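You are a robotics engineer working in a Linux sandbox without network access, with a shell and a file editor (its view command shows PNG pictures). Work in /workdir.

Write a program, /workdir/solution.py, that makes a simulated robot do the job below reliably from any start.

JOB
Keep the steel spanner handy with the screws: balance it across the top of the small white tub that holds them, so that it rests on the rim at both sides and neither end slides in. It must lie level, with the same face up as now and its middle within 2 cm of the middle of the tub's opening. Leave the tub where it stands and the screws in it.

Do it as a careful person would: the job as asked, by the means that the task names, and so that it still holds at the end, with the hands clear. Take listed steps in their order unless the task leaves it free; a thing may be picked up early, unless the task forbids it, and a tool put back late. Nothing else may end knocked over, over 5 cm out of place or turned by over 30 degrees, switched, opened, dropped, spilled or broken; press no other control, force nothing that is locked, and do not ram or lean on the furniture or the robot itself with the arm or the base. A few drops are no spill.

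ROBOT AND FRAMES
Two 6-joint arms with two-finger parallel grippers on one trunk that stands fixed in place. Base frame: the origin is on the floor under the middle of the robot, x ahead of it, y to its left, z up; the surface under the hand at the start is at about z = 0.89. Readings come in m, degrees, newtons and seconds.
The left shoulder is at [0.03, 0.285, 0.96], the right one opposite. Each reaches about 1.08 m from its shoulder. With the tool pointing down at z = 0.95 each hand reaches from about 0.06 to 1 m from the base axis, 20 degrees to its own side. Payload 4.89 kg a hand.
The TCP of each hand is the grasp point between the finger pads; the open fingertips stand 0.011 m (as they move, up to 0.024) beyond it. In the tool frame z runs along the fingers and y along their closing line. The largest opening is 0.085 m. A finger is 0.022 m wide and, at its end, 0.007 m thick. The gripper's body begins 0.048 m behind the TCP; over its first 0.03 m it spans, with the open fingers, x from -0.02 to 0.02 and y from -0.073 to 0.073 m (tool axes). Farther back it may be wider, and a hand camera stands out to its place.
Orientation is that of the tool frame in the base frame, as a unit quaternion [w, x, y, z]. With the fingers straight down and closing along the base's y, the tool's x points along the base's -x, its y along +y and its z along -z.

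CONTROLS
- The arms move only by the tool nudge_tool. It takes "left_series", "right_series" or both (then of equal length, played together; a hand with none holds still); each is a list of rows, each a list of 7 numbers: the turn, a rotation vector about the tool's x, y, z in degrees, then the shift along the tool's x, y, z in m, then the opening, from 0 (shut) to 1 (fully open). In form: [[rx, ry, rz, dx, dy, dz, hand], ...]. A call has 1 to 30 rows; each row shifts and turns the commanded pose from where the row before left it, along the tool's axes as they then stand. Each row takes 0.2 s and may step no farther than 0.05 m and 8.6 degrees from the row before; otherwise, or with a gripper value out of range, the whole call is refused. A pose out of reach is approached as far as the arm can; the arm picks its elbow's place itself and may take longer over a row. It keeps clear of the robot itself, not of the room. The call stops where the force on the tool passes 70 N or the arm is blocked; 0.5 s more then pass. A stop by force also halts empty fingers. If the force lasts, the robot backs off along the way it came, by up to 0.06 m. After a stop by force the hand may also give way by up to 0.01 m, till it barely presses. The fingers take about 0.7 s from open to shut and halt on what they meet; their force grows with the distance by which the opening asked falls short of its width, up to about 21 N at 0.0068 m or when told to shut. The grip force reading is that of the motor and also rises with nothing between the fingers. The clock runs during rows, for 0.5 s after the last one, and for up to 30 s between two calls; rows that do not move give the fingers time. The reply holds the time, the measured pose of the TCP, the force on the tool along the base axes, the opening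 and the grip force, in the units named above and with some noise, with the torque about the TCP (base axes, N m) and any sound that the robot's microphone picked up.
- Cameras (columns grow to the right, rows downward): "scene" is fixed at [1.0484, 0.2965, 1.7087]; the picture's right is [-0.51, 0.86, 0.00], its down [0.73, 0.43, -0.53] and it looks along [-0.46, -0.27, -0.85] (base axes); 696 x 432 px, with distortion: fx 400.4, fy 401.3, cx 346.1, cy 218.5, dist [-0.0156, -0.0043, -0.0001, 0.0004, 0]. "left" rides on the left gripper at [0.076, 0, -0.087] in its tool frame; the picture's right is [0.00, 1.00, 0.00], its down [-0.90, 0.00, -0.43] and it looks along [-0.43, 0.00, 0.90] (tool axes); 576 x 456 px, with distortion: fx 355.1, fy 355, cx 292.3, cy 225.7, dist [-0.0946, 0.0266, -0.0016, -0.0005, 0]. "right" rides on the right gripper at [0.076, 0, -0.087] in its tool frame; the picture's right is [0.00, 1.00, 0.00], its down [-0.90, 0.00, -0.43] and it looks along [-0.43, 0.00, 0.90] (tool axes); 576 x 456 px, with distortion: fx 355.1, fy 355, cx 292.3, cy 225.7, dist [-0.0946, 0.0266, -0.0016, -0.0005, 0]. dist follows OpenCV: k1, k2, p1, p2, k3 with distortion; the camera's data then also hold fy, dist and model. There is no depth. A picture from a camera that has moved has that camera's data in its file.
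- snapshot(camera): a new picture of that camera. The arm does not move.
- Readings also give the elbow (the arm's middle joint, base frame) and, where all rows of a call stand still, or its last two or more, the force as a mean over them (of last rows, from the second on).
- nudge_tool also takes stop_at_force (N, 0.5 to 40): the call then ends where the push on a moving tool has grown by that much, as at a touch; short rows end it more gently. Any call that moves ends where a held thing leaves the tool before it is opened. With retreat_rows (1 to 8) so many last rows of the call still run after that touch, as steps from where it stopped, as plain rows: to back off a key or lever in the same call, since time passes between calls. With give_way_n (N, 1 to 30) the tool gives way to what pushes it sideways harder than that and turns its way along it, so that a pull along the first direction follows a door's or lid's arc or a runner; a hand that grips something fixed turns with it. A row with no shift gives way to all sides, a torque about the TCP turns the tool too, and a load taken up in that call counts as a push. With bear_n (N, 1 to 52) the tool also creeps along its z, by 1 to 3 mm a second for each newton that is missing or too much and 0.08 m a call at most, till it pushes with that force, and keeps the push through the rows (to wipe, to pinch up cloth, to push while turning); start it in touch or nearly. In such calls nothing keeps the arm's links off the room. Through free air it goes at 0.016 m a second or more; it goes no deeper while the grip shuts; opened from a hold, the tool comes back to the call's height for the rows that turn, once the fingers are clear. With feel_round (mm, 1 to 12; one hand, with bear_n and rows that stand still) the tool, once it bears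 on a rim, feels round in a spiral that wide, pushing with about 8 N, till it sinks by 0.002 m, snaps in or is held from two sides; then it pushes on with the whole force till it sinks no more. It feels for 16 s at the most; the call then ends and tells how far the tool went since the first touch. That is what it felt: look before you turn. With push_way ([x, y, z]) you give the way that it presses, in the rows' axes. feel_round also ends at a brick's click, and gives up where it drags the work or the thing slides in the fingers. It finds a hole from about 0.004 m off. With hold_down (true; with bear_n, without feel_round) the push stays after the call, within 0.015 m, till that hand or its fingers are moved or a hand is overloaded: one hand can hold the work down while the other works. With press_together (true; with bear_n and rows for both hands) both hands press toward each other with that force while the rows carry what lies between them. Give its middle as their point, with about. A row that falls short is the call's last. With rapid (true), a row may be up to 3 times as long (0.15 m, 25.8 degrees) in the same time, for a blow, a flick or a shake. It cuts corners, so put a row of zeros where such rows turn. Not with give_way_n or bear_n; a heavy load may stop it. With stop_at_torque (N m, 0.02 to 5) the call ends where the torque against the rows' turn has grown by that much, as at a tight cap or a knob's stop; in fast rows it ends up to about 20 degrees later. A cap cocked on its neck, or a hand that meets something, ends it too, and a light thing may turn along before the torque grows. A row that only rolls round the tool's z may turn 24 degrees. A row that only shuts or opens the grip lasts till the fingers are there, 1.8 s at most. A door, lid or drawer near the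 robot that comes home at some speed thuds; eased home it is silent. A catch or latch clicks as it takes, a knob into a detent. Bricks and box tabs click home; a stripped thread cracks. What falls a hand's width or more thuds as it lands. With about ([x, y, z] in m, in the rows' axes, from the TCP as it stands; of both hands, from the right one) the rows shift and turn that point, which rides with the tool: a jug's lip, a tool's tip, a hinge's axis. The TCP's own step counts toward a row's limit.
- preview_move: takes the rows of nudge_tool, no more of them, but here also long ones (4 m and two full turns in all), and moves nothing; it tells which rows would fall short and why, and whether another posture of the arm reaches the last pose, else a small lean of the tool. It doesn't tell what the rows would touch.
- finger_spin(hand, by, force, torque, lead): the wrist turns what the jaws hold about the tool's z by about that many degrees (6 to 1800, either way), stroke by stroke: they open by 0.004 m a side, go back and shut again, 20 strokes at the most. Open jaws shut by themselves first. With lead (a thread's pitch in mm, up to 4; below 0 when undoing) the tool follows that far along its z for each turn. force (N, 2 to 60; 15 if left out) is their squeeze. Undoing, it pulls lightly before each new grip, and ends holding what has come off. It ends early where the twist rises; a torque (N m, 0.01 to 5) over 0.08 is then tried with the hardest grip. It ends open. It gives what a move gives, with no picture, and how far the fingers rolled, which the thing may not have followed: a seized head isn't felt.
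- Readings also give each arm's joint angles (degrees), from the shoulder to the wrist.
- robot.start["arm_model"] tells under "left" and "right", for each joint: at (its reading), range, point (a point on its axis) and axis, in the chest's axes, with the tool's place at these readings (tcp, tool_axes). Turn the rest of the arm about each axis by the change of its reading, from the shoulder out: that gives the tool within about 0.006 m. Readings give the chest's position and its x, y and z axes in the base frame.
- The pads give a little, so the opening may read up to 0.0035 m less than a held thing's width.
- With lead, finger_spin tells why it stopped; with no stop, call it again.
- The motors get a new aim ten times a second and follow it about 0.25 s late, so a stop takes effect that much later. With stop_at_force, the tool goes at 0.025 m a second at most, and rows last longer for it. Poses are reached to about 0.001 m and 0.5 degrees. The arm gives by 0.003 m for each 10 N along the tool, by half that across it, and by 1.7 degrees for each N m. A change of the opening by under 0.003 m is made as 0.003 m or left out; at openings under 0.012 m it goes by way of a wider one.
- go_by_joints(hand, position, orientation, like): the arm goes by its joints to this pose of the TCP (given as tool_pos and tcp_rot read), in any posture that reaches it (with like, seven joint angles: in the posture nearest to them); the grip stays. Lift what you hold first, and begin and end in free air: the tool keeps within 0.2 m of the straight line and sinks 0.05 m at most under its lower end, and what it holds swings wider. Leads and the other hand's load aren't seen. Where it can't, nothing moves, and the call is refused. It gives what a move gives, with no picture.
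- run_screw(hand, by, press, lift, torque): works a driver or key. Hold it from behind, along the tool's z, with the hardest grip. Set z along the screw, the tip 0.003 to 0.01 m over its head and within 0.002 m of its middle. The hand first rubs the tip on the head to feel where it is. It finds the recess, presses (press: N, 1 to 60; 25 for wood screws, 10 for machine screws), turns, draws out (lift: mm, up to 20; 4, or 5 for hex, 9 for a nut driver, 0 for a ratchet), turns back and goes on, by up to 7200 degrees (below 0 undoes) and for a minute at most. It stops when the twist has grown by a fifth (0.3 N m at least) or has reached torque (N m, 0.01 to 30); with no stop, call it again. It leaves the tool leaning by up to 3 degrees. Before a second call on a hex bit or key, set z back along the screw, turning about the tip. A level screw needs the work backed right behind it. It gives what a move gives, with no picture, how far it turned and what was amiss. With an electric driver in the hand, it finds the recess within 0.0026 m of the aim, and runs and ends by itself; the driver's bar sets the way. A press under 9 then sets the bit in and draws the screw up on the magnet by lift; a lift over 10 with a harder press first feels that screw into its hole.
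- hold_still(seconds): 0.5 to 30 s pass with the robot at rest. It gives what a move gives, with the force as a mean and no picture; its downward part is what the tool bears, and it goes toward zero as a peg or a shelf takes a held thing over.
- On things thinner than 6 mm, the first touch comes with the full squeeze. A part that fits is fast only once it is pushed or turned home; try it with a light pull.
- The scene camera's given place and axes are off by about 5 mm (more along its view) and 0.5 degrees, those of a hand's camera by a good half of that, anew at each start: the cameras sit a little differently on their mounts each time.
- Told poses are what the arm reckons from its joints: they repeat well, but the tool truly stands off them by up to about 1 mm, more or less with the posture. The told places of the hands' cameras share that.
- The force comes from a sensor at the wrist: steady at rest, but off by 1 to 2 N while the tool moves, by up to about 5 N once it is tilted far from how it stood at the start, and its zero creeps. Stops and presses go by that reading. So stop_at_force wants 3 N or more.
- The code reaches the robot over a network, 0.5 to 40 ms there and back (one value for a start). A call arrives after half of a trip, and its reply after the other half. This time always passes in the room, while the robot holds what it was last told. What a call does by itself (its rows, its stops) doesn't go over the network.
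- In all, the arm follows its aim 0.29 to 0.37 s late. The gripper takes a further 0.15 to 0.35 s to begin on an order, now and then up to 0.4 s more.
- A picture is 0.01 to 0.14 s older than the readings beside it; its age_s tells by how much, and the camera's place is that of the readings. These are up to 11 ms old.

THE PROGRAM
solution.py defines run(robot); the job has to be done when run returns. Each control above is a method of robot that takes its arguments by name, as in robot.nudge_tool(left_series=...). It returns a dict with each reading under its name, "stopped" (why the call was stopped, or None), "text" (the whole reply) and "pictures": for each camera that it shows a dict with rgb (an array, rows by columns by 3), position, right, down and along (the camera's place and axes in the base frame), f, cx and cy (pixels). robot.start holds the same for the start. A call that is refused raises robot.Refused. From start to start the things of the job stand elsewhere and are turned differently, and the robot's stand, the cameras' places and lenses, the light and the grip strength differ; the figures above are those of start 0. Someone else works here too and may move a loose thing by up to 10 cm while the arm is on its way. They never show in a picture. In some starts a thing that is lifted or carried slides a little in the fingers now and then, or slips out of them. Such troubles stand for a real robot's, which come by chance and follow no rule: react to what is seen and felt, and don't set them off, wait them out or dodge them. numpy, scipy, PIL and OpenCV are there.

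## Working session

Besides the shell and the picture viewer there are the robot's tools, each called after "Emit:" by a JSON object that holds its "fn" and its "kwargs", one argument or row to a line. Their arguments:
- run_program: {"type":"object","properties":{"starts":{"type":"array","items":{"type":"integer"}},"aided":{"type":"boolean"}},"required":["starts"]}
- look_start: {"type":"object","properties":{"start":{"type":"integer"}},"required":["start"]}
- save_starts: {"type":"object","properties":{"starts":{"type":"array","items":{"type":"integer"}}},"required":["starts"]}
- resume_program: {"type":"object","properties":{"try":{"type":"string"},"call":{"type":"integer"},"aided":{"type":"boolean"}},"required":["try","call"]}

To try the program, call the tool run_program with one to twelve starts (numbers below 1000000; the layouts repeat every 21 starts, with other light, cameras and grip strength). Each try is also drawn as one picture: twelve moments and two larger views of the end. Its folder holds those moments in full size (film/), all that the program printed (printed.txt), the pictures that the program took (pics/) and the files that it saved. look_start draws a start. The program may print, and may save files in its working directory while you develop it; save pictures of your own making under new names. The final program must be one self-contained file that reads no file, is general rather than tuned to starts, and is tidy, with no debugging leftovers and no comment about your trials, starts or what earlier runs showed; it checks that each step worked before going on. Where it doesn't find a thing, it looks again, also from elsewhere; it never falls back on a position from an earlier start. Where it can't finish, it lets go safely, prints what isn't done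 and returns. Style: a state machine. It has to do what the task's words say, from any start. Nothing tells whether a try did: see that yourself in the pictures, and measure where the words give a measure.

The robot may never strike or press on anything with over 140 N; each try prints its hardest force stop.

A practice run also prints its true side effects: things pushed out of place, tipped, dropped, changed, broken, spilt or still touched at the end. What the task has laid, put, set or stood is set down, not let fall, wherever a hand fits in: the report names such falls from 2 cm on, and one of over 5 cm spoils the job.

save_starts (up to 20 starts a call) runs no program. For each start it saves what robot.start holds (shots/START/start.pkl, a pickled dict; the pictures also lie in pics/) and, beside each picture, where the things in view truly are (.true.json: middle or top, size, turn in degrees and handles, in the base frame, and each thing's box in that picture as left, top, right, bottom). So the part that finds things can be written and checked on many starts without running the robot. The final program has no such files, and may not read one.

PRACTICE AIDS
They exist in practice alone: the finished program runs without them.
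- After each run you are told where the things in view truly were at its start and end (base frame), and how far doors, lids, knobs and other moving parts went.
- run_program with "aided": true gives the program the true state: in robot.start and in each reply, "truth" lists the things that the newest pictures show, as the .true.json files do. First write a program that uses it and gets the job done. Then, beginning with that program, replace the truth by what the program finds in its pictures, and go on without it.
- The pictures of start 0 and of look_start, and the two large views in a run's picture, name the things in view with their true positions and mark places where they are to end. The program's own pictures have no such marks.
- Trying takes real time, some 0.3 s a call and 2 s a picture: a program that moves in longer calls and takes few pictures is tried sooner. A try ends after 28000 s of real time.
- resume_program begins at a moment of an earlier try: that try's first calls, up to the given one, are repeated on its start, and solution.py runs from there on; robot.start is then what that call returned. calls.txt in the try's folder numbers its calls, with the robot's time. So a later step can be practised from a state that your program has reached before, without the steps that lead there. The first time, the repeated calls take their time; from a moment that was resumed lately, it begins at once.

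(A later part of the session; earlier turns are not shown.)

Emit:
{"fn": "run_program", "kwargs": {
  "starts": [12,19,4,8,14,27,30,7],
  "aided": true
}}

```text
start 12: the program ran to its end; ended at 79 s after 60 calls; force stops 0; side effects: none; picture: runs/005_start12/film.png
truly, at the start (base frame, m): spanner middle [0.869, -0.151, 0.894], turned 90.0 degrees; screw tub middle [0.889, 0.068, 0.912], turned -65.0 degrees; thumbscrew middle [0.849, 0.093, 0.902], turned -67.0 degrees; thumbscrew middle [0.859, 0.07, 0.902], turned -67.0 degrees; thumbscrew middle [0.87, 0.043, 0.902], turned -66.0 degrees; laptop middle [0.87, 0.45, 0.899], turned -93.0 degrees; thumbscrew middle [0.884, 0.02, 0.902], turned -65.0 degrees; first pine bench laptop power button middle [0.956, 0.27, 0.909], slid to -0.0 (shut 0.0, open 0.002)
truly, at the end (base frame, m): spanner middle [0.889, 0.067, 0.937], turned -163.0 degrees; screw tub middle [0.889, 0.068, 0.912], turned -65.0 degrees
truly, parts that move: first pine bench laptop power button slides from 0 (shut) to 2 (open) mm: -0 at the start, -0 to -0 on the way, -0 at the end; first pine bench laptop lid turns from 0 (shut) to 130 (open) degrees: 108 at the start, 108 to 108 on the way, 108 at the end

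== carry right   hold [0.0023 -0.0016 0.0236] y-0.0 p15.9 r0.1 
    #46 r 2 t 61.5 [0.8886, 0.0616, 0.9725] F [1.2, -0.5, 0.0] w 0.0136 43.0 elb 14.1 j7 -2.4 
== align right   hold [0.0023 -0.0016 0.0236] y-0.0 p15.9 r0.1 
    #47 r 2 t 62.5 [0.8888, 0.0616, 0.9726] F [1.3, -0.3, 0.2] w 0.0136 43.0 elb 13.9 j7 -2.3 
    #48 snap right [([0.89, 0.067, 0.948], -155.0, 12), ([0.889, 0.068, 0.912], -65.0, 0)]
     find_tub [0.8911 0.0666 0.9361] y114.8 p-0.0 r-0.1 s=0.59 face 1
     find_spanner_at [0.8912 0.0660 0.9495] y-155.5 p0.1 r-12.0 s=0.85 face 1
== carry right   hold [0.0024 -0.0018 0.0234] y-0.0 p15.7 r0.1 
    #49 r 2 t 63.9 [0.8884, 0.0636, 0.9727] F [0.7, -1.1, -0.6] w 0.0136 42.9 elb 14.1 j7 6.1 
== align right   hold [0.0024 -0.0018 0.0234] y-0.0 p15.7 r0.1 
    #50 r 2 t 64.9 [0.8884, 0.0636, 0.9727] F [0.6, -1.5, -0.7] w 0.0136 42.9 elb 14.1 j7 6.0 
    #51 snap right [([0.89, 0.067, 0.948], -163.0, 8), ([0.889, 0.068, 0.912], -65.0, 0)]
     find_tub [0.8909 0.0667 0.9361] y114.8 p-0.0 r-0.1 s=0.62 face 1
     find_spanner_at [0.8919 0.0666 0.9496] y-163.4 p-0.2 r-8.8 s=0.85 face 1
== lower right   hold [0.0022 -0.0017 0.0234] y0.1 p15.8 r0.1 lay [0.8874 0.0637 0.9612] y-165.6 p15.6 r8.9
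    #52 r 2 t 66.2 [0.8877, 0.0628, 0.9679] F [-0.3, -0.2, 0.8] w 0.0136 43.1 elb 16.5 j7 6.0 
    #53 r 15 t 68.5 [0.8873, 0.0631, 0.962] F [1.1, -0.8, 1.6] w 0.0136 43.3 elb 18.1 j7 6.0 stopped in row 9 (right hand): the force on the tool changed by as much as was asked; the commanded pose now l
== release right   hold [0.0022 -0.0017 0.0234] y0.1 p15.8 r0.1 
    #54 r 3 t 70.3 [0.8873, 0.0631, 0.962] F [1.2, -0.9, 1.1] w 0.0316 0.1 elb 18.1 j7 6.0 
    #55 r 1 t 71.2 [0.8875, 0.063, 0.974] F [0.5, -1.5, 0.4] w 0.0316 0.1 elb 15.2 j7 6.0 
== inspect right    
    #56 r 1 t 72.0 [0.887, 0.0625, 0.9841] F [0.7, -0.1, 0.5] w 0.0316 0.0 elb 19.9 j7 6.0 
    #57 r 2 t 73.5 [0.8541, 0.0481, 1.0405] F [0.2, -0.3, 0.6] w 0.0853 0.0 elb 22.7 j7 7.5 
    #58 r 2 t 74.6 [0.8541, 0.0481, 1.0405] F [0.1, -0.3, 0.6] w 0.0853 0.1 elb 22.7 j7 7.4 
    #59 snap right [([0.889, 0.067, 0.937], -163.0, 1), ([0.889, 0.068, 0.912], -65.0, 0)]
     find_tub [0.8905 0.0667 0.9366] y114.9 p-0.0 r-0.1 s=0.73 face 1
     find_spanner [0.8916 0.0668 0.9372] y-163.3 p0.4 r-0.1 s=0.76 face 1
== judge right    
== leave right    
    #60 r 19 t 79.5 [0.4199, -0.4205, 1.1484] F [0.2, -0.6, 0.4] w 0.0853 0.1 elb 106.8 j7 -22.5 
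Done: the spanner lies across the tub, 1 mm from its middle.

start 19: the program ran to its end; ended at 90 s after 58 calls; force stops 0; side effects: none; picture: runs/005_start19/film.png
truly, at the start (base frame, m): spanner middle [0.835, -0.136, 0.894], turned 90.0 degrees; screw tub middle [0.928, 0.152, 0.912], turned 117.0 degrees; thumbscrew middle [0.932, 0.201, 0.902], turned 117.0 degrees; laptop middle [0.92, 0.5, 0.899], turned -93.0 degrees; thumbscrew middle [0.946, 0.178, 0.902], turned 116.0 degrees; first pine bench laptop power button middle [1.006, 0.32, 0.909], slid to -0.0 (shut 0.0, open 0.002); thumbscrew middle [0.958, 0.151, 0.902], turned 115.0 degrees
truly, at the end (base frame, m): spanner middle [0.926, 0.15, 0.937], turned -152.0 degrees; screw tub middle [0.928, 0.152, 0.912], turned 117.0 degrees
truly, parts that move: first pine bench laptop power button slides from 0 (shut) to 2 (open) mm: -0 at the start, -0 to -0 on the way, -0 at the end; first pine bench laptop lid turns from 0 (shut) to 130 (open) degrees: 108 at the start, 108 to 108 on the way, 108 at the end
 35.4 j7 -65.6 
== carry left   hold [-0.0004 -0.0027 0.0264] y0.3 p0.9 r0.0 
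    #44 l 15 t 71.8 [0.9198, 0.1657, 0.977] F [-0.5, 0.2, -0.2] w 0.0135 27.7 elb 20.1 j7 33.9 
== align left   hold [-0.0004 -0.0027 0.0264] y0.3 p0.9 r0.0 
    #45 l 2 t 72.8 [0.9198, 0.1655, 0.9766] F [-0.4, -0.6, 0.0] w 0.0135 27.9 elb 20.1 j7 33.9 
    #46 snap left [([0.922, 0.163, 0.955], -152.0, 7), ([0.928, 0.152, 0.912], 117.0, 0)]
     find_tub [0.9301 0.1489 0.9341] y116.8 p-0.0 r-0.0 s=0.54 face 1
     find_spanner_at [0.9228 0.1604 0.9542] y-153.4 p-1.8 r6.3 s=0.79 face 1
== carry left   hold [0.0001 -0.0034 0.0230] y0.2 p2.9 r0.0 
    #47 l 1 t 74.1 [0.9266, 0.1535, 0.9703] F [-0.2, 0.5, -0.8] w 0.0135 27.9 elb 18.2 j7 35.1 
== align left   hold [0.0001 -0.0034 0.0230] y0.2 p2.9 r0.0 
    #48 l 2 t 75.1 [0.9267, 0.1535, 0.9707] F [-0.6, 0.0, -0.1] w 0.0135 27.9 elb 18.5 j7 35.2 
    #49 snap left [([0.929, 0.152, 0.949], -152.0, 6), ([0.928, 0.152, 0.912], 117.0, 0)]
     find_tub [0.9271 0.1472 0.9340] y116.8 p-0.0 r-0.0 s=0.53 face 1
     find_spanner_at [0.9298 0.1488 0.9483] y-153.0 p-0.4 r6.2 s=0.79 face 1
== lower left   hold [0.0005 -0.0032 0.0229] y0.1 p3.3 r0.0 lay [0.9238 0.1518 0.9584] y-152.8 p3.3 r-6.0
    #50 l 2 t 76.6 [0.9239, 0.1519, 0.9658] F [0.1, 0.5, -0.7] w 0.0135 27.7 elb 22.5 j7 35.4 
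    #51 l 15 t 79.1 [0.9232, 0.1517, 0.9594] F [0.5, 0.0, 0.9] w 0.0135 27.9 elb 24.1 j7 35.4 stopped in row 10 (left hand): the force on the tool changed by as much as was asked; the commanded pose now l
== release left   hold [0.0005 -0.0032 0.0229] y0.1 p3.3 r0.0 
    #52 l 3 t 80.8 [0.9236, 0.1517, 0.9594] F [0.2, 0.2, 0.3] w 0.0317 0.1 elb 23.7 j7 35.4 
    #53 l 1 t 81.6 [0.9234, 0.1517, 0.9707] F [0.3, -0.1, 0.0] w 0.0317 0.1 elb 21.4 j7 35.4 
== inspect left    
    #54 l 1 t 82.5 [0.9236, 0.1518, 0.9845] F [0.5, 0.0, 0.1] w 0.0317 0.1 elb 17.7 j7 35.4 
    #55 l 2 t 84.2 [0.9019, 0.1463, 1.0436] F [0.7, 0.1, 0.0] w 0.0851 0.0 elb 20.2 j7 36.2 
    #56 l 2 t 85.2 [0.9019, 0.1463, 1.0436] F [0.4, -0.1, 0.1] w 0.0851 0.1 elb 20.2 j7 36.2 
    #57 snap left [([0.926, 0.15, 0.937], -152.0, 1), ([0.928, 0.152, 0.912], 117.0, 0)]
     find_tub [0.9301 0.1482 0.9343] y116.8 p0.0 r-0.0 s=0.70 face 1
     find_spanner [0.9290 0.1470 0.9339] y-152.9 p0.3 r0.0 s=0.73 face 1
== judge left    
== leave left    
    #58 l 17 t 90.0 [0.4218, 0.4227, 1.1506] F [0.3, 0.0, 0.1] w 0.0851 0.0 elb 106.0 j7 -22.6 
Done: the spanner lies across the tub, 2 mm from its middle.

start 4: the program ran to its end; ended at 44 s after 29 calls; force stops 0; side effects: none; picture: runs/005_start4/film.png
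truly, at the start (base frame, m): spanner middle [0.754, -0.131, 0.894], turned 90.0 degrees; screw tub middle [0.849, 0.18, 0.912], turned 45.0 degrees; laptop middle [0.82, 0.5, 0.899], turned -93.0 degrees; thumbscrew middle [0.818, 0.151, 0.902], turned 48.0 degrees; first pine bench laptop power button middle [0.906, 0.32, 0.909], slid to -0.0 (shut 0.0, open 0.002); thumbscrew middle [0.857, 0.151, 0.902], turned 42.0 degrees; thumbscrew middle [0.879, 0.171, 0.902], turned 44.0 degrees; thumbscrew middle [0.896, 0.191, 0.902], turned 45.0 degrees; first pine bench laptop lid middle [0.988, 0.491, 1.032], turned to 108.0 degrees (shut 0.0, open 130.0)
truly, at the end (base frame, m): spanner middle [0.848, 0.18, 0.937], turned 135.0 degrees; screw tub middle [0.849, 0.18, 0.912], turned 45.0 degrees
truly, parts that move: first pine bench laptop power button slides from 0 (shut) to 2 (open) mm: -0 at the start, -0 to -0 on the way, -0 at the end; first pine bench laptop lid turns from 0 (shut) to 130 (open) degrees: 108 at the start, 108 to 108 on the way, 108 at the end
 0.0] w 0.0317 0.0 elb 30.8 j7 -61.8 
    #14 l 3 t 23.2 [0.7542, -0.1292, 0.9151] F [-0.2, -0.1, 0.1] w 0.0137 27.0 elb 30.9 j7 -61.8 
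    #15 l 2 t 24.2 [0.7542, -0.1292, 0.9151] F [-0.3, 0.0, 0.5] w 0.0137 26.9 elb 30.9 j7 -61.8 
    #16 snap left [([0.753, -0.131, 0.894], 90.0, 1), ([0.849, 0.18, 0.912], 45.0, 0)]
     find_spanner_at [0.7536 -0.1310 0.8965] y89.6 p1.4 r-0.1 s=0.83 face 1
== lift left   hold [-0.0005 -0.0006 0.0187] y-0.1 p2.7 r0.0 
    #17 l 5 t 26.2 [0.7542, -0.1286, 0.9686] F [0.3, -0.3, -1.5] w 0.0137 26.7 elb 22.1 j7 -61.8 
== carry left   hold [-0.0005 -0.0006 0.0187] y-0.1 p2.7 r0.0 
    #18 l 16 t 30.1 [0.8424, 0.1768, 0.9662] F [-0.3, -0.4, -0.8] w 0.0137 26.9 elb 49.9 j7 -37.8 
== align left   hold [-0.0005 -0.0006 0.0187] y-0.1 p2.7 r0.0 
    #19 l 2 t 31.1 [0.8426, 0.1766, 0.9658] F [0.0, -0.2, -0.9] w 0.0137 26.8 elb 49.8 j7 -37.9 
    #20 snap left [([0.843, 0.175, 0.944], 135.0, 1), ([0.849, 0.18, 0.912], 45.0, 0)]
     find_tub [0.8478 0.1790 0.9391] y45.0 p-0.0 r-0.0 s=0.51 face 1
     find_spanner_at [0.8423 0.1754 0.9489] y135.3 p-1.1 r0.2 s=0.81 face 1
== lower left   hold [0.0001 -0.0010 0.0170] y-0.6 p3.5 r0.1 lay [0.8479 0.1804 0.9580] y134.3 p3.5 r-0.0
    #21 l 2 t 32.6 [0.8481, 0.1809, 0.9641] F [-0.1, -0.6, -0.6] w 0.0137 26.8 elb 50.1 j7 -38.9 
    #22 l 15 t 35.1 [0.8481, 0.1817, 0.9585] F [-0.2, 0.1, 0.4] w 0.0137 27.1 elb 50.8 j7 -38.9 stopped in row 10 (left hand): the force on the tool changed by as much as was asked; the commanded pose now l
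== release left   hold [0.0001 -0.0010 0.0170] y-0.6 p3.5 r0.1 
    #23 l 3 t 36.7 [0.8481, 0.1817, 0.9585] F [0.0, 0.0, 0.3] w 0.0317 0.0 elb 50.8 j7 -38.9 
    #24 l 1 t 37.5 [0.848, 0.1817, 0.9708] F [0.1, 0.0, -0.3] w 0.0317 0.0 elb 49.6 j7 -38.9 
== inspect left    
    #25 l 1 t 38.4 [0.8478, 0.1818, 0.9853] F [0.0, 0.1, -0.3] w 0.0317 0.0 elb 47.9 j7 -38.9 
    #26 l 2 t 39.4 [0.8393, 0.1881, 1.0512] F [0.1, 0.5, -1.0] w 0.0852 0.1 elb 36.4 j7 -38.7 
    #27 l 2 t 40.4 [0.8391, 0.1883, 1.0511] F [0.4, -0.1, -0.4] w 0.0852 0.0 elb 36.3 j7 -38.7 
    #28 snap left [([0.848, 0.18, 0.937], 135.0, 1), ([0.849, 0.18, 0.912], 45.0, 0)]
     find_tub [0.8482 0.1785 0.9393] y44.8 p0.0 r-0.1 s=0.82 face 1
     find_spanner [0.8481 0.1791 0.9413] y134.4 p-0.2 r0.0 s=0.76 face 1
== judge left    
== leave left    
    #29 l 14 t 44.5 [0.4188, 0.4195, 1.1496] F [0.1, 0.0, -0.5] w 0.0852 0.0 elb 106.4 j7 -21.9 
Done: the spanner lies across the tub, 1 mm from its middle.

start 8: the program ran to its end; ended at 44 s after 29 calls; force stops 0; side effects: none; picture: runs/005_start8/film.png
truly, at the start (base frame, m): spanner middle [0.616, -0.092, 0.894], turned 90.0 degrees; screw tub middle [0.665, 0.179, 0.912], turned 46.0 degrees; thumbscrew middle [0.635, 0.15, 0.902], turned 49.0 degrees; thumbscrew middle [0.656, 0.132, 0.902], turned 44.0 degrees; thumbscrew middle [0.674, 0.15, 0.902], turned 43.0 degrees; thumbscrew middle [0.695, 0.171, 0.902], turned 45.0 degrees; thumbscrew middle [0.712, 0.191, 0.902], turned 46.0 degrees
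truly, at the end (base frame, m): spanner middle [0.665, 0.178, 0.937], turned 136.0 degrees; screw tub middle [0.665, 0.179, 0.912], turned 46.0 degrees; thumbscrew middle [0.635, 0.15, 0.902], turned 49.0 degrees; thumbscrew middle [0.674, 0.15, 0.902], turned 43.0 degrees; thumbscrew middle [0.712, 0.191, 0.902], turned 46.0 degrees; thumbscrew middle [0.695, 0.171, 0.902], turned 45.0 degrees; thumbscrew middle [0.656, 0.132, 0.902], turned 44.0 degrees
truly, parts that move: first pine bench laptop power button slides from 0 (shut) to 2 (open) mm: -0 at the start, -0 to -0 on the way, -0 at the end
0.0321 0.1 elb 68.7 j7 -58.2 
    #14 l 3 t 22.7 [0.6155, -0.0932, 0.9142] F [-0.5, -0.3, 1.4] w 0.0136 35.7 elb 68.6 j7 -58.2 
    #15 l 2 t 23.8 [0.6155, -0.0932, 0.9142] F [-0.3, 0.0, 0.3] w 0.0136 36.1 elb 68.7 j7 -58.2 
    #16 snap left [([0.615, -0.092, 0.894], 90.0, 1), ([0.665, 0.179, 0.912], 46.0, 0)]
     find_spanner_at [0.6146 -0.0934 0.8913] y89.5 p0.5 r0.1 s=0.89 face 1
== lift left   hold [-0.0003 -0.0008 0.0229] y-0.4 p-0.7 r-0.0 
    #17 l 5 t 25.8 [0.6156, -0.0935, 0.9717] F [0.0, 0.5, -0.9] w 0.0136 35.7 elb 63.7 j7 -58.2 
== carry left   hold [-0.0003 -0.0008 0.0229] y-0.4 p-0.7 r-0.0 
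    #18 l 14 t 29.2 [0.6615, 0.1708, 0.9714] F [0.1, -0.5, -0.2] w 0.0136 35.6 elb 85.9 j7 -33.9 
== align left   hold [-0.0003 -0.0008 0.0229] y-0.4 p-0.7 r-0.0 
    #19 l 2 t 30.2 [0.6615, 0.1705, 0.971] F [0.2, -0.4, -0.4] w 0.0136 35.7 elb 85.9 j7 -33.9 
    #20 snap left [([0.66, 0.171, 0.951], 136.0, 0), ([0.665, 0.179, 0.912], 46.0, 0)]
     find_tub [0.6656 0.1765 0.9319] y45.9 p0.0 r0.0 s=0.58 face 1
     find_spanner_at [0.6615 0.1698 0.9486] y135.6 p-0.1 r0.0 s=0.84 face 1
== lower left   hold [-0.0009 -0.0005 0.0224] y-0.4 p-0.9 r-0.0 lay [0.6655 0.1772 0.9563] y135.5 p-0.9 r0.0
    #21 l 3 t 31.9 [0.666, 0.1771, 0.9642] F [-0.5, -0.1, 0.1] w 0.0136 36.3 elb 86.2 j7 -34.6 
    #22 l 15 t 34.5 [0.6667, 0.1771, 0.9574] F [0.0, -0.1, 0.8] w 0.0136 35.7 elb 86.7 j7 -34.6 stopped in row 10 (left hand): the force on the tool changed by as much as was asked; the commanded pose now l
== release left   hold [-0.0009 -0.0005 0.0224] y-0.4 p-0.9 r-0.0 
    #23 l 3 t 36.1 [0.6667, 0.1772, 0.9574] F [-0.1, 0.3, 0.7] w 0.0316 0.0 elb 86.7 j7 -34.6 
    #24 l 1 t 36.9 [0.6664, 0.1768, 0.9695] F [-0.4, 0.4, -0.3] w 0.0316 0.0 elb 85.8 j7 -34.6 
== inspect left    
    #25 l 1 t 37.7 [0.6662, 0.1772, 0.9847] F [0.0, 0.2, -0.5] w 0.0316 0.1 elb 84.4 j7 -34.6 
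    #26 l 2 t 39.4 [0.6572, 0.1846, 1.0442] F [0.2, -0.1, 0.7] w 0.0853 0.1 elb 81.2 j7 -35.2 
    #27 l 2 t 40.4 [0.6572, 0.1846, 1.0442] F [-0.2, 0.1, 0.0] w 0.0853 0.0 elb 81.2 j7 -35.2 
    #28 snap left [([0.665, 0.178, 0.937], 136.0, 1), ([0.665, 0.179, 0.912], 46.0, 0)]
     find_tub [0.6654 0.1763 0.9322] y45.9 p0.0 r-0.1 s=0.81 face 1
     find_spanner [0.6662 0.1761 0.9343] y135.4 p-0.0 r0.0 s=0.77 face 1
== judge left    
== leave left    
    #29 l 11 t 43.9 [0.4183, 0.4182, 1.1508] F [0.0, 0.0, 0.0] w 0.0853 0.0 elb 106.4 j7 -21.4 
Done: the spanner lies across the tub, 1 mm from its middle.

start 14: the program ran to its end; ended at 67 s after 44 calls; force stops 0; side effects: none; picture: runs/005_start14/film.png
truly, at the start (base frame, m): spanner middle [0.635, -0.028, 0.894], turned 90.0 degrees; screw tub middle [0.814, 0.008, 0.912], turned -21.0 degrees; thumbscrew middle [0.768, -0.002, 0.902], turned -23.0 degrees; thumbscrew middle [0.791, -0.012, 0.902], turned -23.0 degrees; thumbscrew middle [0.775, 0.024, 0.902], turned -18.0 degrees; thumbscrew middle [0.818, -0.023, 0.902], turned -21.0 degrees; thumbscrew middle [0.844, -0.03, 0.902], turned -20.0 degrees
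truly, at the end (base frame, m): spanner middle [0.813, 0.007, 0.937], turned 70.0 degrees; screw tub middle [0.814, 0.008, 0.912], turned -21.0 degrees; laptop memory module middle [0.67, 0.65, 0.892], turned 20.0 degrees
truly, parts that move: first pine bench laptop power button slides from 0 (shut) to 2 (open) mm: -0 at the start, -0 to -0 on the way, -0 at the end; first pine bench laptop lid turns from 0 (shut) to 130 (open) degrees: 108 at the start, 108 to 108 on the way, 108 at the end
j7 -58.2 
== carry left   hold [0.0002 0.0012 0.0227] y0.1 p-0.3 r0.0 
    #30 l 11 t 49.7 [0.8105, -0.0028, 0.9738] F [0.5, -0.1, -0.3] w 0.0135 34.8 elb 27.3 j7 -91.0 
== align left   hold [0.0002 0.0012 0.0227] y0.1 p-0.3 r0.0 
    #31 l 2 t 50.7 [0.8105, -0.0028, 0.9736] F [0.3, 0.3, -0.5] w 0.0135 34.9 elb 27.4 j7 -90.9 
    #32 snap left [([0.809, -0.005, 0.952], 69.0, 0), ([0.814, 0.008, 0.912], -21.0, 0)]
     find_tub [0.8155 0.0097 0.9334] y159.4 p0.0 r-0.0 s=0.71 face 1
     find_spanner_at [0.8115 -0.0028 0.9513] y68.7 p-0.5 r0.0 s=0.81 face 1
== carry left   hold [0.0003 0.0010 0.0223] y-0.2 p0.4 r0.1 
    #33 l 1 t 52.0 [0.8147, 0.0097, 0.9694] F [-0.4, -0.6, -0.7] w 0.0135 35.4 elb 30.0 j7 -91.5 
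== align left   hold [0.0003 0.0010 0.0223] y-0.2 p0.4 r0.1 
    #34 l 2 t 53.0 [0.8145, 0.0095, 0.9693] F [-0.3, -0.8, -0.7] w 0.0135 34.7 elb 30.1 j7 -91.5 
    #35 snap left [([0.813, 0.007, 0.948], 70.0, 1), ([0.814, 0.008, 0.912], -21.0, 0)]
     find_tub [0.8154 0.0096 0.9334] y159.4 p-0.0 r-0.0 s=0.53 face 1
     find_spanner_at [0.8155 0.0090 0.9468] y69.3 p0.4 r-0.2 s=0.81 face 1
== lower left   hold [0.0002 0.0011 0.0225] y-0.2 p0.2 r0.1 lay [0.8144 0.0099 0.9578] y69.1 p0.2 r-0.1
    #36 l 1 t 54.3 [0.8148, 0.0095, 0.9647] F [0.0, -0.4, -0.1] w 0.0135 35.1 elb 30.8 j7 -91.5 
    #37 l 15 t 56.7 [0.8145, 0.0095, 0.959] F [0.0, -0.6, 1.3] w 0.0135 34.9 elb 31.9 j7 -91.4 stopped in row 10 (left hand): the force on the tool changed by as much as was asked; the commanded pose now l
== release left   hold [0.0002 0.0011 0.0225] y-0.2 p0.2 r0.1 
    #38 l 3 t 58.4 [0.8145, 0.0095, 0.959] F [0.1, -0.7, 0.6] w 0.032 0.0 elb 31.9 j7 -91.4 
    #39 l 1 t 59.2 [0.8145, 0.0094, 0.9707] F [0.3, -0.3, 0.1] w 0.032 0.1 elb 30.0 j7 -91.4 
== inspect left    
    #40 l 1 t 60.0 [0.8142, 0.0096, 0.9845] F [0.2, -0.1, -0.1] w 0.032 0.0 elb 27.5 j7 -91.4 
    #41 l 2 t 61.7 [0.817, 0.0216, 1.0456] F [0.2, -0.5, 0.0] w 0.0853 0.0 elb 19.1 j7 -92.3 
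    #42 l 2 t 62.7 [0.8171, 0.0216, 1.0456] F [0.3, -0.5, -0.1] w 0.0853 0.0 elb 19.1 j7 -92.3 
    #43 snap left [([0.813, 0.007, 0.937], 70.0, 1), ([0.814, 0.008, 0.912], -21.0, 0)]
     find_tub [0.8156 0.0099 0.9337] y159.4 p-0.0 r-0.0 s=0.85 face 1
     find_spanner [0.8159 0.0088 0.9344] y69.2 p-0.2 r-0.0 s=0.79 face 1
== judge left    
== leave left    
    #44 l 17 t 67.3 [0.4215, 0.4205, 1.1522] F [0.2, -0.4, 0.2] w 0.0853 0.2 elb 105.5 j7 -22.0 
Done: the spanner lies across the tub, 1 mm from its middle.

start 27: the program ran to its end; ended at 103 s after 74 calls; force stops 0; side effects: none; picture: runs/005_start27/film.png
truly, at the start (base frame, m): spanner middle [0.695, -0.077, 0.894], turned 90.0 degrees; screw tub middle [0.882, 0.02, 0.912], turned 170.0 degrees; first pine bench laptop power button middle [0.906, 0.32, 0.909], slid to -0.0 (shut 0.0, open 0.002); thumbscrew middle [0.846, 0.052, 0.902], turned 170.0 degrees; laptop middle [0.82, 0.5, 0.899], turned -93.0 degrees
truly, at the end (base frame, m): spanner middle [0.881, 0.021, 0.937], turned 80.0 degrees; screw tub middle [0.882, 0.02, 0.912], turned 170.0 degrees
truly, parts that move: first pine bench laptop power button slides from 0 (shut) to 2 (open) mm: -0 at the start, -0 to -0 on the way, -0 at the end
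44] F [-0.2, 0.4, 0.3] w 0.0312 0.1 elb 47.9 j7 -68.0 
    #59 l 3 t 82.3 [0.7467, -0.0503, 0.9146] F [-0.2, -0.1, 0.8] w 0.0136 31.4 elb 48.1 j7 -67.9 
    #60 l 2 t 83.4 [0.7467, -0.0503, 0.9146] F [-0.1, -0.2, 0.7] w 0.0136 32.0 elb 48.1 j7 -67.9 
    #61 snap left [([0.746, -0.05, 0.894], 88.0, 1), ([0.882, 0.02, 0.912], 170.0, 0)]
     find_spanner_at [0.7482 -0.0497 0.8965] y86.8 p0.4 r-0.2 s=0.83 face 1
== lift left   hold [0.0008 0.0014 0.0181] y0.2 p-0.1 r0.0 
    #62 l 5 t 85.4 [0.7464, -0.0496, 0.9711] F [-0.3, -0.3, -0.9] w 0.0136 31.5 elb 42.1 j7 -68.0 
== carry left   hold [0.0008 0.0014 0.0181] y0.2 p-0.1 r0.0 
    #63 l 8 t 87.7 [0.8778, 0.0214, 0.9696] F [0.2, 0.5, -0.1] w 0.0136 32.1 elb 24.2 j7 -82.2 
== align left   hold [0.0008 0.0014 0.0181] y0.2 p-0.1 r0.0 
    #64 l 2 t 88.7 [0.8776, 0.0212, 0.9694] F [0.2, 0.6, 0.0] w 0.0136 31.9 elb 24.3 j7 -82.2 
    #65 snap left [([0.88, 0.022, 0.947], 81.0, 9), ([0.882, 0.02, 0.912], 170.0, 0)]
     find_tub [0.8820 0.0198 0.9380] y169.9 p-0.0 r-0.0 s=0.52 face 1
     find_spanner_at [0.8817 0.0224 0.9511] y80.3 p0.1 r-9.0 s=0.81 face 1
== lower left   hold [0.0020 0.0010 0.0187] y-0.2 p0.1 r0.0 lay [0.8778 0.0186 0.9583] y79.7 p0.1 r9.0
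    #66 l 1 t 90.0 [0.8772, 0.0192, 0.965] F [0.4, 0.6, -0.7] w 0.0136 32.5 elb 24.8 j7 -82.6 
    #67 l 15 t 92.4 [0.8781, 0.0195, 0.9603] F [1.0, 0.6, 0.5] w 0.0136 31.7 elb 25.2 j7 -82.6 stopped in row 9 (left hand): the force on the tool changed by as much as was asked; the commanded pose now li
== release left   hold [0.0020 0.0010 0.0187] y-0.2 p0.1 r0.0 
    #68 l 3 t 94.1 [0.8781, 0.0195, 0.9603] F [0.7, 0.7, 0.4] w 0.0316 0.1 elb 25.2 j7 -82.6 
    #69 l 1 t 94.9 [0.8775, 0.0191, 0.9729] F [0.0, 0.4, 0.2] w 0.0316 0.1 elb 22.6 j7 -82.6 
== inspect left    
    #70 l 1 t 95.8 [0.8779, 0.0192, 0.9844] F [0.4, 0.7, -0.1] w 0.0316 0.1 elb 19.4 j7 -82.6 
    #71 l 2 t 97.5 [0.8672, 0.0406, 1.0486] F [0.7, 0.4, -0.3] w 0.0852 0.1 elb 20.8 j7 -84.1 
    #72 l 2 t 98.5 [0.8672, 0.0406, 1.0486] F [0.7, 0.2, -0.4] w 0.0852 0.0 elb 20.8 j7 -84.1 
    #73 snap left [([0.881, 0.021, 0.937], 80.0, 1), ([0.882, 0.02, 0.912], 170.0, 0)]
     find_tub [0.8818 0.0205 0.9379] y169.9 p-0.0 r-0.0 s=0.84 face 1
     find_spanner [0.8828 0.0202 0.9397] y79.6 p-0.2 r0.0 s=0.71 face 1
== judge left    
== leave left    
    #74 l 18 t 103.3 [0.4181, 0.4173, 1.149] F [0.4, -0.5, 0.4] w 0.0852 0.1 elb 106.4 j7 -21.5 
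Done: the spanner lies across the tub, 1 mm from its middle.

start 30: the program ran to its end; ended at 70 s after 43 calls; force stops 0; side effects: none; picture: runs/005_start30/film.png
truly, at the start (base frame, m): spanner middle [0.773, -0.136, 0.894], turned 90.0 degrees; screw tub middle [0.842, 0.134, 0.912], turned 100.0 degrees; thumbscrew middle [0.86, 0.179, 0.902], turned 100.0 degrees
truly, at the end (base frame, m): spanner middle [0.841, 0.133, 0.937], turned -169.0 degrees; screw tub middle [0.842, 0.134, 0.912], turned 100.0 degrees; laptop memory module middle [0.62, 0.7, 0.892], turned 20.0 degrees
truly, parts that move: first pine bench laptop power button slides from 0 (shut) to 2 (open) mm: -0 at the start, -0 to -0 on the way, -0 at the end; first pine bench laptop lid turns from 0 (shut) to 130 (open) degrees: 108 at the start, 108 to 108 on the way, 108 at the end
 103.0 
    #28 r 3 t 46.6 [0.8035, -0.1935, 0.9169] F [1.1, 0.7, -1.2] w 0.0135 38.9 elb 57.7 j7 103.0 
    #29 r 2 t 47.6 [0.8035, -0.1935, 0.9169] F [0.8, 0.6, -1.3] w 0.0135 38.9 elb 57.7 j7 103.0 
    #30 snap right [([0.802, -0.201, 0.894], 90.0, 1), ([0.842, 0.134, 0.912], 100.0, 0)]
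     find_spanner_at [0.8049 -0.2000 0.8975] y89.2 p-0.0 r0.0 s=0.85 face 1
== lift right   hold [-0.0009 0.0015 0.0204] y0.1 p15.9 r-0.0 
    #31 r 5 t 49.6 [0.8032, -0.1938, 0.9695] F [-0.1, 0.7, -1.6] w 0.0135 39.2 elb 52.8 j7 103.0 
== carry right   hold [-0.0009 0.0015 0.0204] y0.1 p15.9 r-0.0 
    #32 r 17 t 53.6 [0.8377, 0.1298, 0.9683] F [-2.6, -0.9, -1.5] w 0.0135 38.7 elb 14.2 j7 17.8 
== align right   hold [-0.0009 0.0015 0.0204] y0.1 p15.9 r-0.0 
    #33 r 2 t 54.6 [0.838, 0.1295, 0.968] F [-2.4, -0.8, -1.8] w 0.0135 38.5 elb 14.3 j7 17.9 
    #34 snap right [([0.844, 0.131, 0.945], -169.0, 3), ([0.842, 0.134, 0.912], 100.0, 0)]
     find_tub [0.8421 0.1357 0.9383] y100.0 p-0.0 r-0.1 s=0.52 face 1
     find_spanner_at [0.8441 0.1336 0.9483] y-170.0 p0.2 r-3.0 s=0.85 face 1
== lower right   hold [-0.0012 0.0020 0.0209] y-0.1 p15.4 r0.1 lay [0.8362 0.1306 0.9598] y-171.7 p15.3 r5.9
    #35 r 2 t 56.1 [0.8357, 0.1306, 0.9662] F [-1.4, -0.9, -1.1] w 0.0135 39.1 elb 20.0 j7 18.1 
    #36 r 15 t 58.5 [0.8353, 0.1303, 0.9608] F [-1.2, -1.4, 0.5] w 0.0135 38.3 elb 21.2 j7 18.1 stopped in row 10 (right hand): the force on the tool changed by as much as was asked; the commanded pose now 
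== release right   hold [-0.0012 0.0020 0.0209] y-0.1 p15.4 r0.1 
    #37 r 3 t 60.2 [0.8353, 0.1303, 0.9607] F [-1.8, -1.4, -0.1] w 0.0317 0.1 elb 21.2 j7 18.1 
    #38 r 1 t 61.0 [0.8355, 0.1304, 0.9725] F [-2.5, -1.0, -0.9] w 0.0317 0.0 elb 18.7 j7 18.1 
== inspect right    
    #39 r 1 t 61.9 [0.8355, 0.1308, 0.9845] F [-2.1, -0.6, -0.5] w 0.0317 0.0 elb 15.4 j7 18.1 
    #40 r 2 t 63.5 [0.809, 0.1187, 1.0441] F [-1.5, -0.7, -0.3] w 0.0853 0.1 elb 12.0 j7 18.6 
    #41 r 2 t 64.6 [0.809, 0.1187, 1.0441] F [-1.6, -1.0, -0.4] w 0.0853 0.1 elb 12.0 j7 18.6 
    #42 snap right [([0.841, 0.133, 0.937], -169.0, 1), ([0.842, 0.134, 0.912], 100.0, 0)]
     find_tub [0.8422 0.1356 0.9383] y100.0 p-0.0 r-0.1 s=0.73 face 1
     find_spanner [0.8422 0.1362 0.9397] y-170.2 p0.3 r-0.0 s=0.79 face 1
== judge right    
== leave right    
    #43 r 20 t 69.7 [0.4212, -0.4187, 1.1515] F [-0.7, -0.6, -0.3] w 0.0853 0.1 elb 105.7 j7 -21.6 
Done: the spanner lies across the tub, 1 mm from its middle.

start 7: the program ran to its end; ended at 108 s after 130 calls; force stops 0; side effects: none; picture: runs/005_start7/film.png
truly, at the start (base frame, m): spanner middle [0.706, -0.243, 0.894], turned 90.0 degrees; screw tub middle [0.794, 0.082, 0.912], turned 100.0 degrees; thumbscrew middle [0.812, 0.127, 0.902], turned 100.0 degrees; thumbscrew middle [0.818, 0.101, 0.902], turned 99.0 degrees; thumbscrew middle [0.8, 0.04, 0.902], turned 103.0 degrees; thumbscrew middle [0.823, 0.072, 0.902], turned 98.0 degrees; thumbscrew middle [0.826, 0.047, 0.902], turned 98.0 degrees
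truly, at the end (base frame, m): spanner middle [0.79, 0.077, 0.937], turned -170.0 degrees; screw tub middle [0.794, 0.082, 0.912], turned 100.0 degrees
truly, parts that move: first pine bench laptop power button slides from 0 (shut) to 2 (open) mm: -0 at the start, -0 to -0 on the way, -0 at the end; first pine bench laptop lid turns from 0 (shut) to 130 (open) degrees: 108 at the start, 108 to 108 on the way, 108 at the end
8 0.0205] y-0.2 p3.1 r0.0 
    #114 r 1 t 91.4 [0.7887, 0.0782, 0.9709] F [0.0, 0.5, -0.8] w 0.0132 33.1 elb 23.3 j7 16.2 
== align right   hold [-0.0013 -0.0008 0.0205] y-0.2 p3.1 r0.0 
    #115 r 2 t 92.5 [0.7887, 0.0782, 0.971] F [0.2, 0.6, -1.1] w 0.0132 33.0 elb 23.3 j7 16.2 
    #116 snap right [([0.789, 0.077, 0.947], -170.0, 1), ([0.794, 0.082, 0.912], 100.0, 0)]
     find_tub None
    #117 snap scene [([0.789, 0.077, 0.947], -170.0, 1), ([0.794, 0.082, 0.912], 100.0, 0)]
     find_tub [0.7922 0.0771 0.9368] y99.5 p0.0 r0.0 s=0.63 face 1
== carry right   hold [-0.0013 -0.0008 0.0205] y-0.2 p3.1 r0.0 
    #118 r 1 t 93.6 [0.7887, 0.0782, 0.971] F [-0.1, 0.7, -0.9] w 0.0127 33.0 elb 23.3 j7 16.2 
== align right   hold [-0.0013 -0.0008 0.0205] y-0.2 p3.1 r0.0 
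    #119 r 2 t 94.7 [0.7887, 0.0782, 0.971] F [-0.2, 0.7, -1.1] w 0.0132 32.6 elb 23.3 j7 16.2 
    #120 snap right [([0.789, 0.077, 0.947], -170.0, 1), ([0.794, 0.082, 0.912], 100.0, 0)]
     find_tub None
    #121 snap scene [([0.789, 0.077, 0.947], -170.0, 1), ([0.794, 0.082, 0.912], 100.0, 0)]
     find_tub [0.7923 0.0772 0.9369] y99.5 p0.0 r0.0 s=0.63 face 1
== carry right   hold [-0.0013 -0.0008 0.0205] y-0.2 p3.1 r0.0 
    #122 r 1 t 95.8 [0.7887, 0.0782, 0.9709] F [-0.4, 0.4, -0.7] w 0.0132 32.6 elb 23.3 j7 16.2 
== align right   hold [-0.0013 -0.0008 0.0205] y-0.2 p3.1 r0.0 
    #123 r 2 t 96.9 [0.7887, 0.0782, 0.9709] F [0.1, 0.5, -1.2] w 0.0132 32.8 elb 23.3 j7 16.2 
    #124 snap right [([0.789, 0.077, 0.947], -170.0, 1), ([0.794, 0.082, 0.912], 100.0, 0)]
     find_tub None
    #125 snap scene [([0.789, 0.077, 0.947], -170.0, 1), ([0.794, 0.082, 0.912], 100.0, 0)]
     find_tub [0.7923 0.0773 0.9370] y99.5 p0.0 r0.0 s=0.63 face 1
== carry right   hold [-0.0013 -0.0008 0.0205] y-0.2 p3.1 r0.0 
    #126 r 1 t 98.0 [0.7887, 0.0782, 0.971] F [-0.2, 0.4, -0.9] w 0.0127 32.7 elb 23.3 j7 16.2 
== give_up right   hold [-0.0013 -0.0008 0.0205] y-0.2 p3.1 r0.0 
    #127 r 30 t 100.1 [0.7889, 0.0781, 0.9617] F [-0.2, 0.1, 0.1] w 0.0127 32.9 elb 25.2 j7 16.3 stopped in row 8 (right hand): the force on the tool changed by as much as was asked; the commanded pose now l
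    #128 r 3 t 102.0 [0.789, 0.0781, 0.9617] F [0.0, 0.4, -0.5] w 0.0316 0.1 elb 25.3 j7 16.3 
    #129 r 3 t 103.3 [0.7887, 0.0777, 1.0046] F [-0.1, 0.1, -0.5] w 0.0316 0.0 elb 14.5 j7 16.2 
    #130 r 19 t 107.8 [0.4183, -0.4191, 1.1492] F [-0.2, 0.1, 0.0] w 0.0316 0.0 elb 106.4 j7 -21.8 
Not done: the step 'align' kept failing.
```

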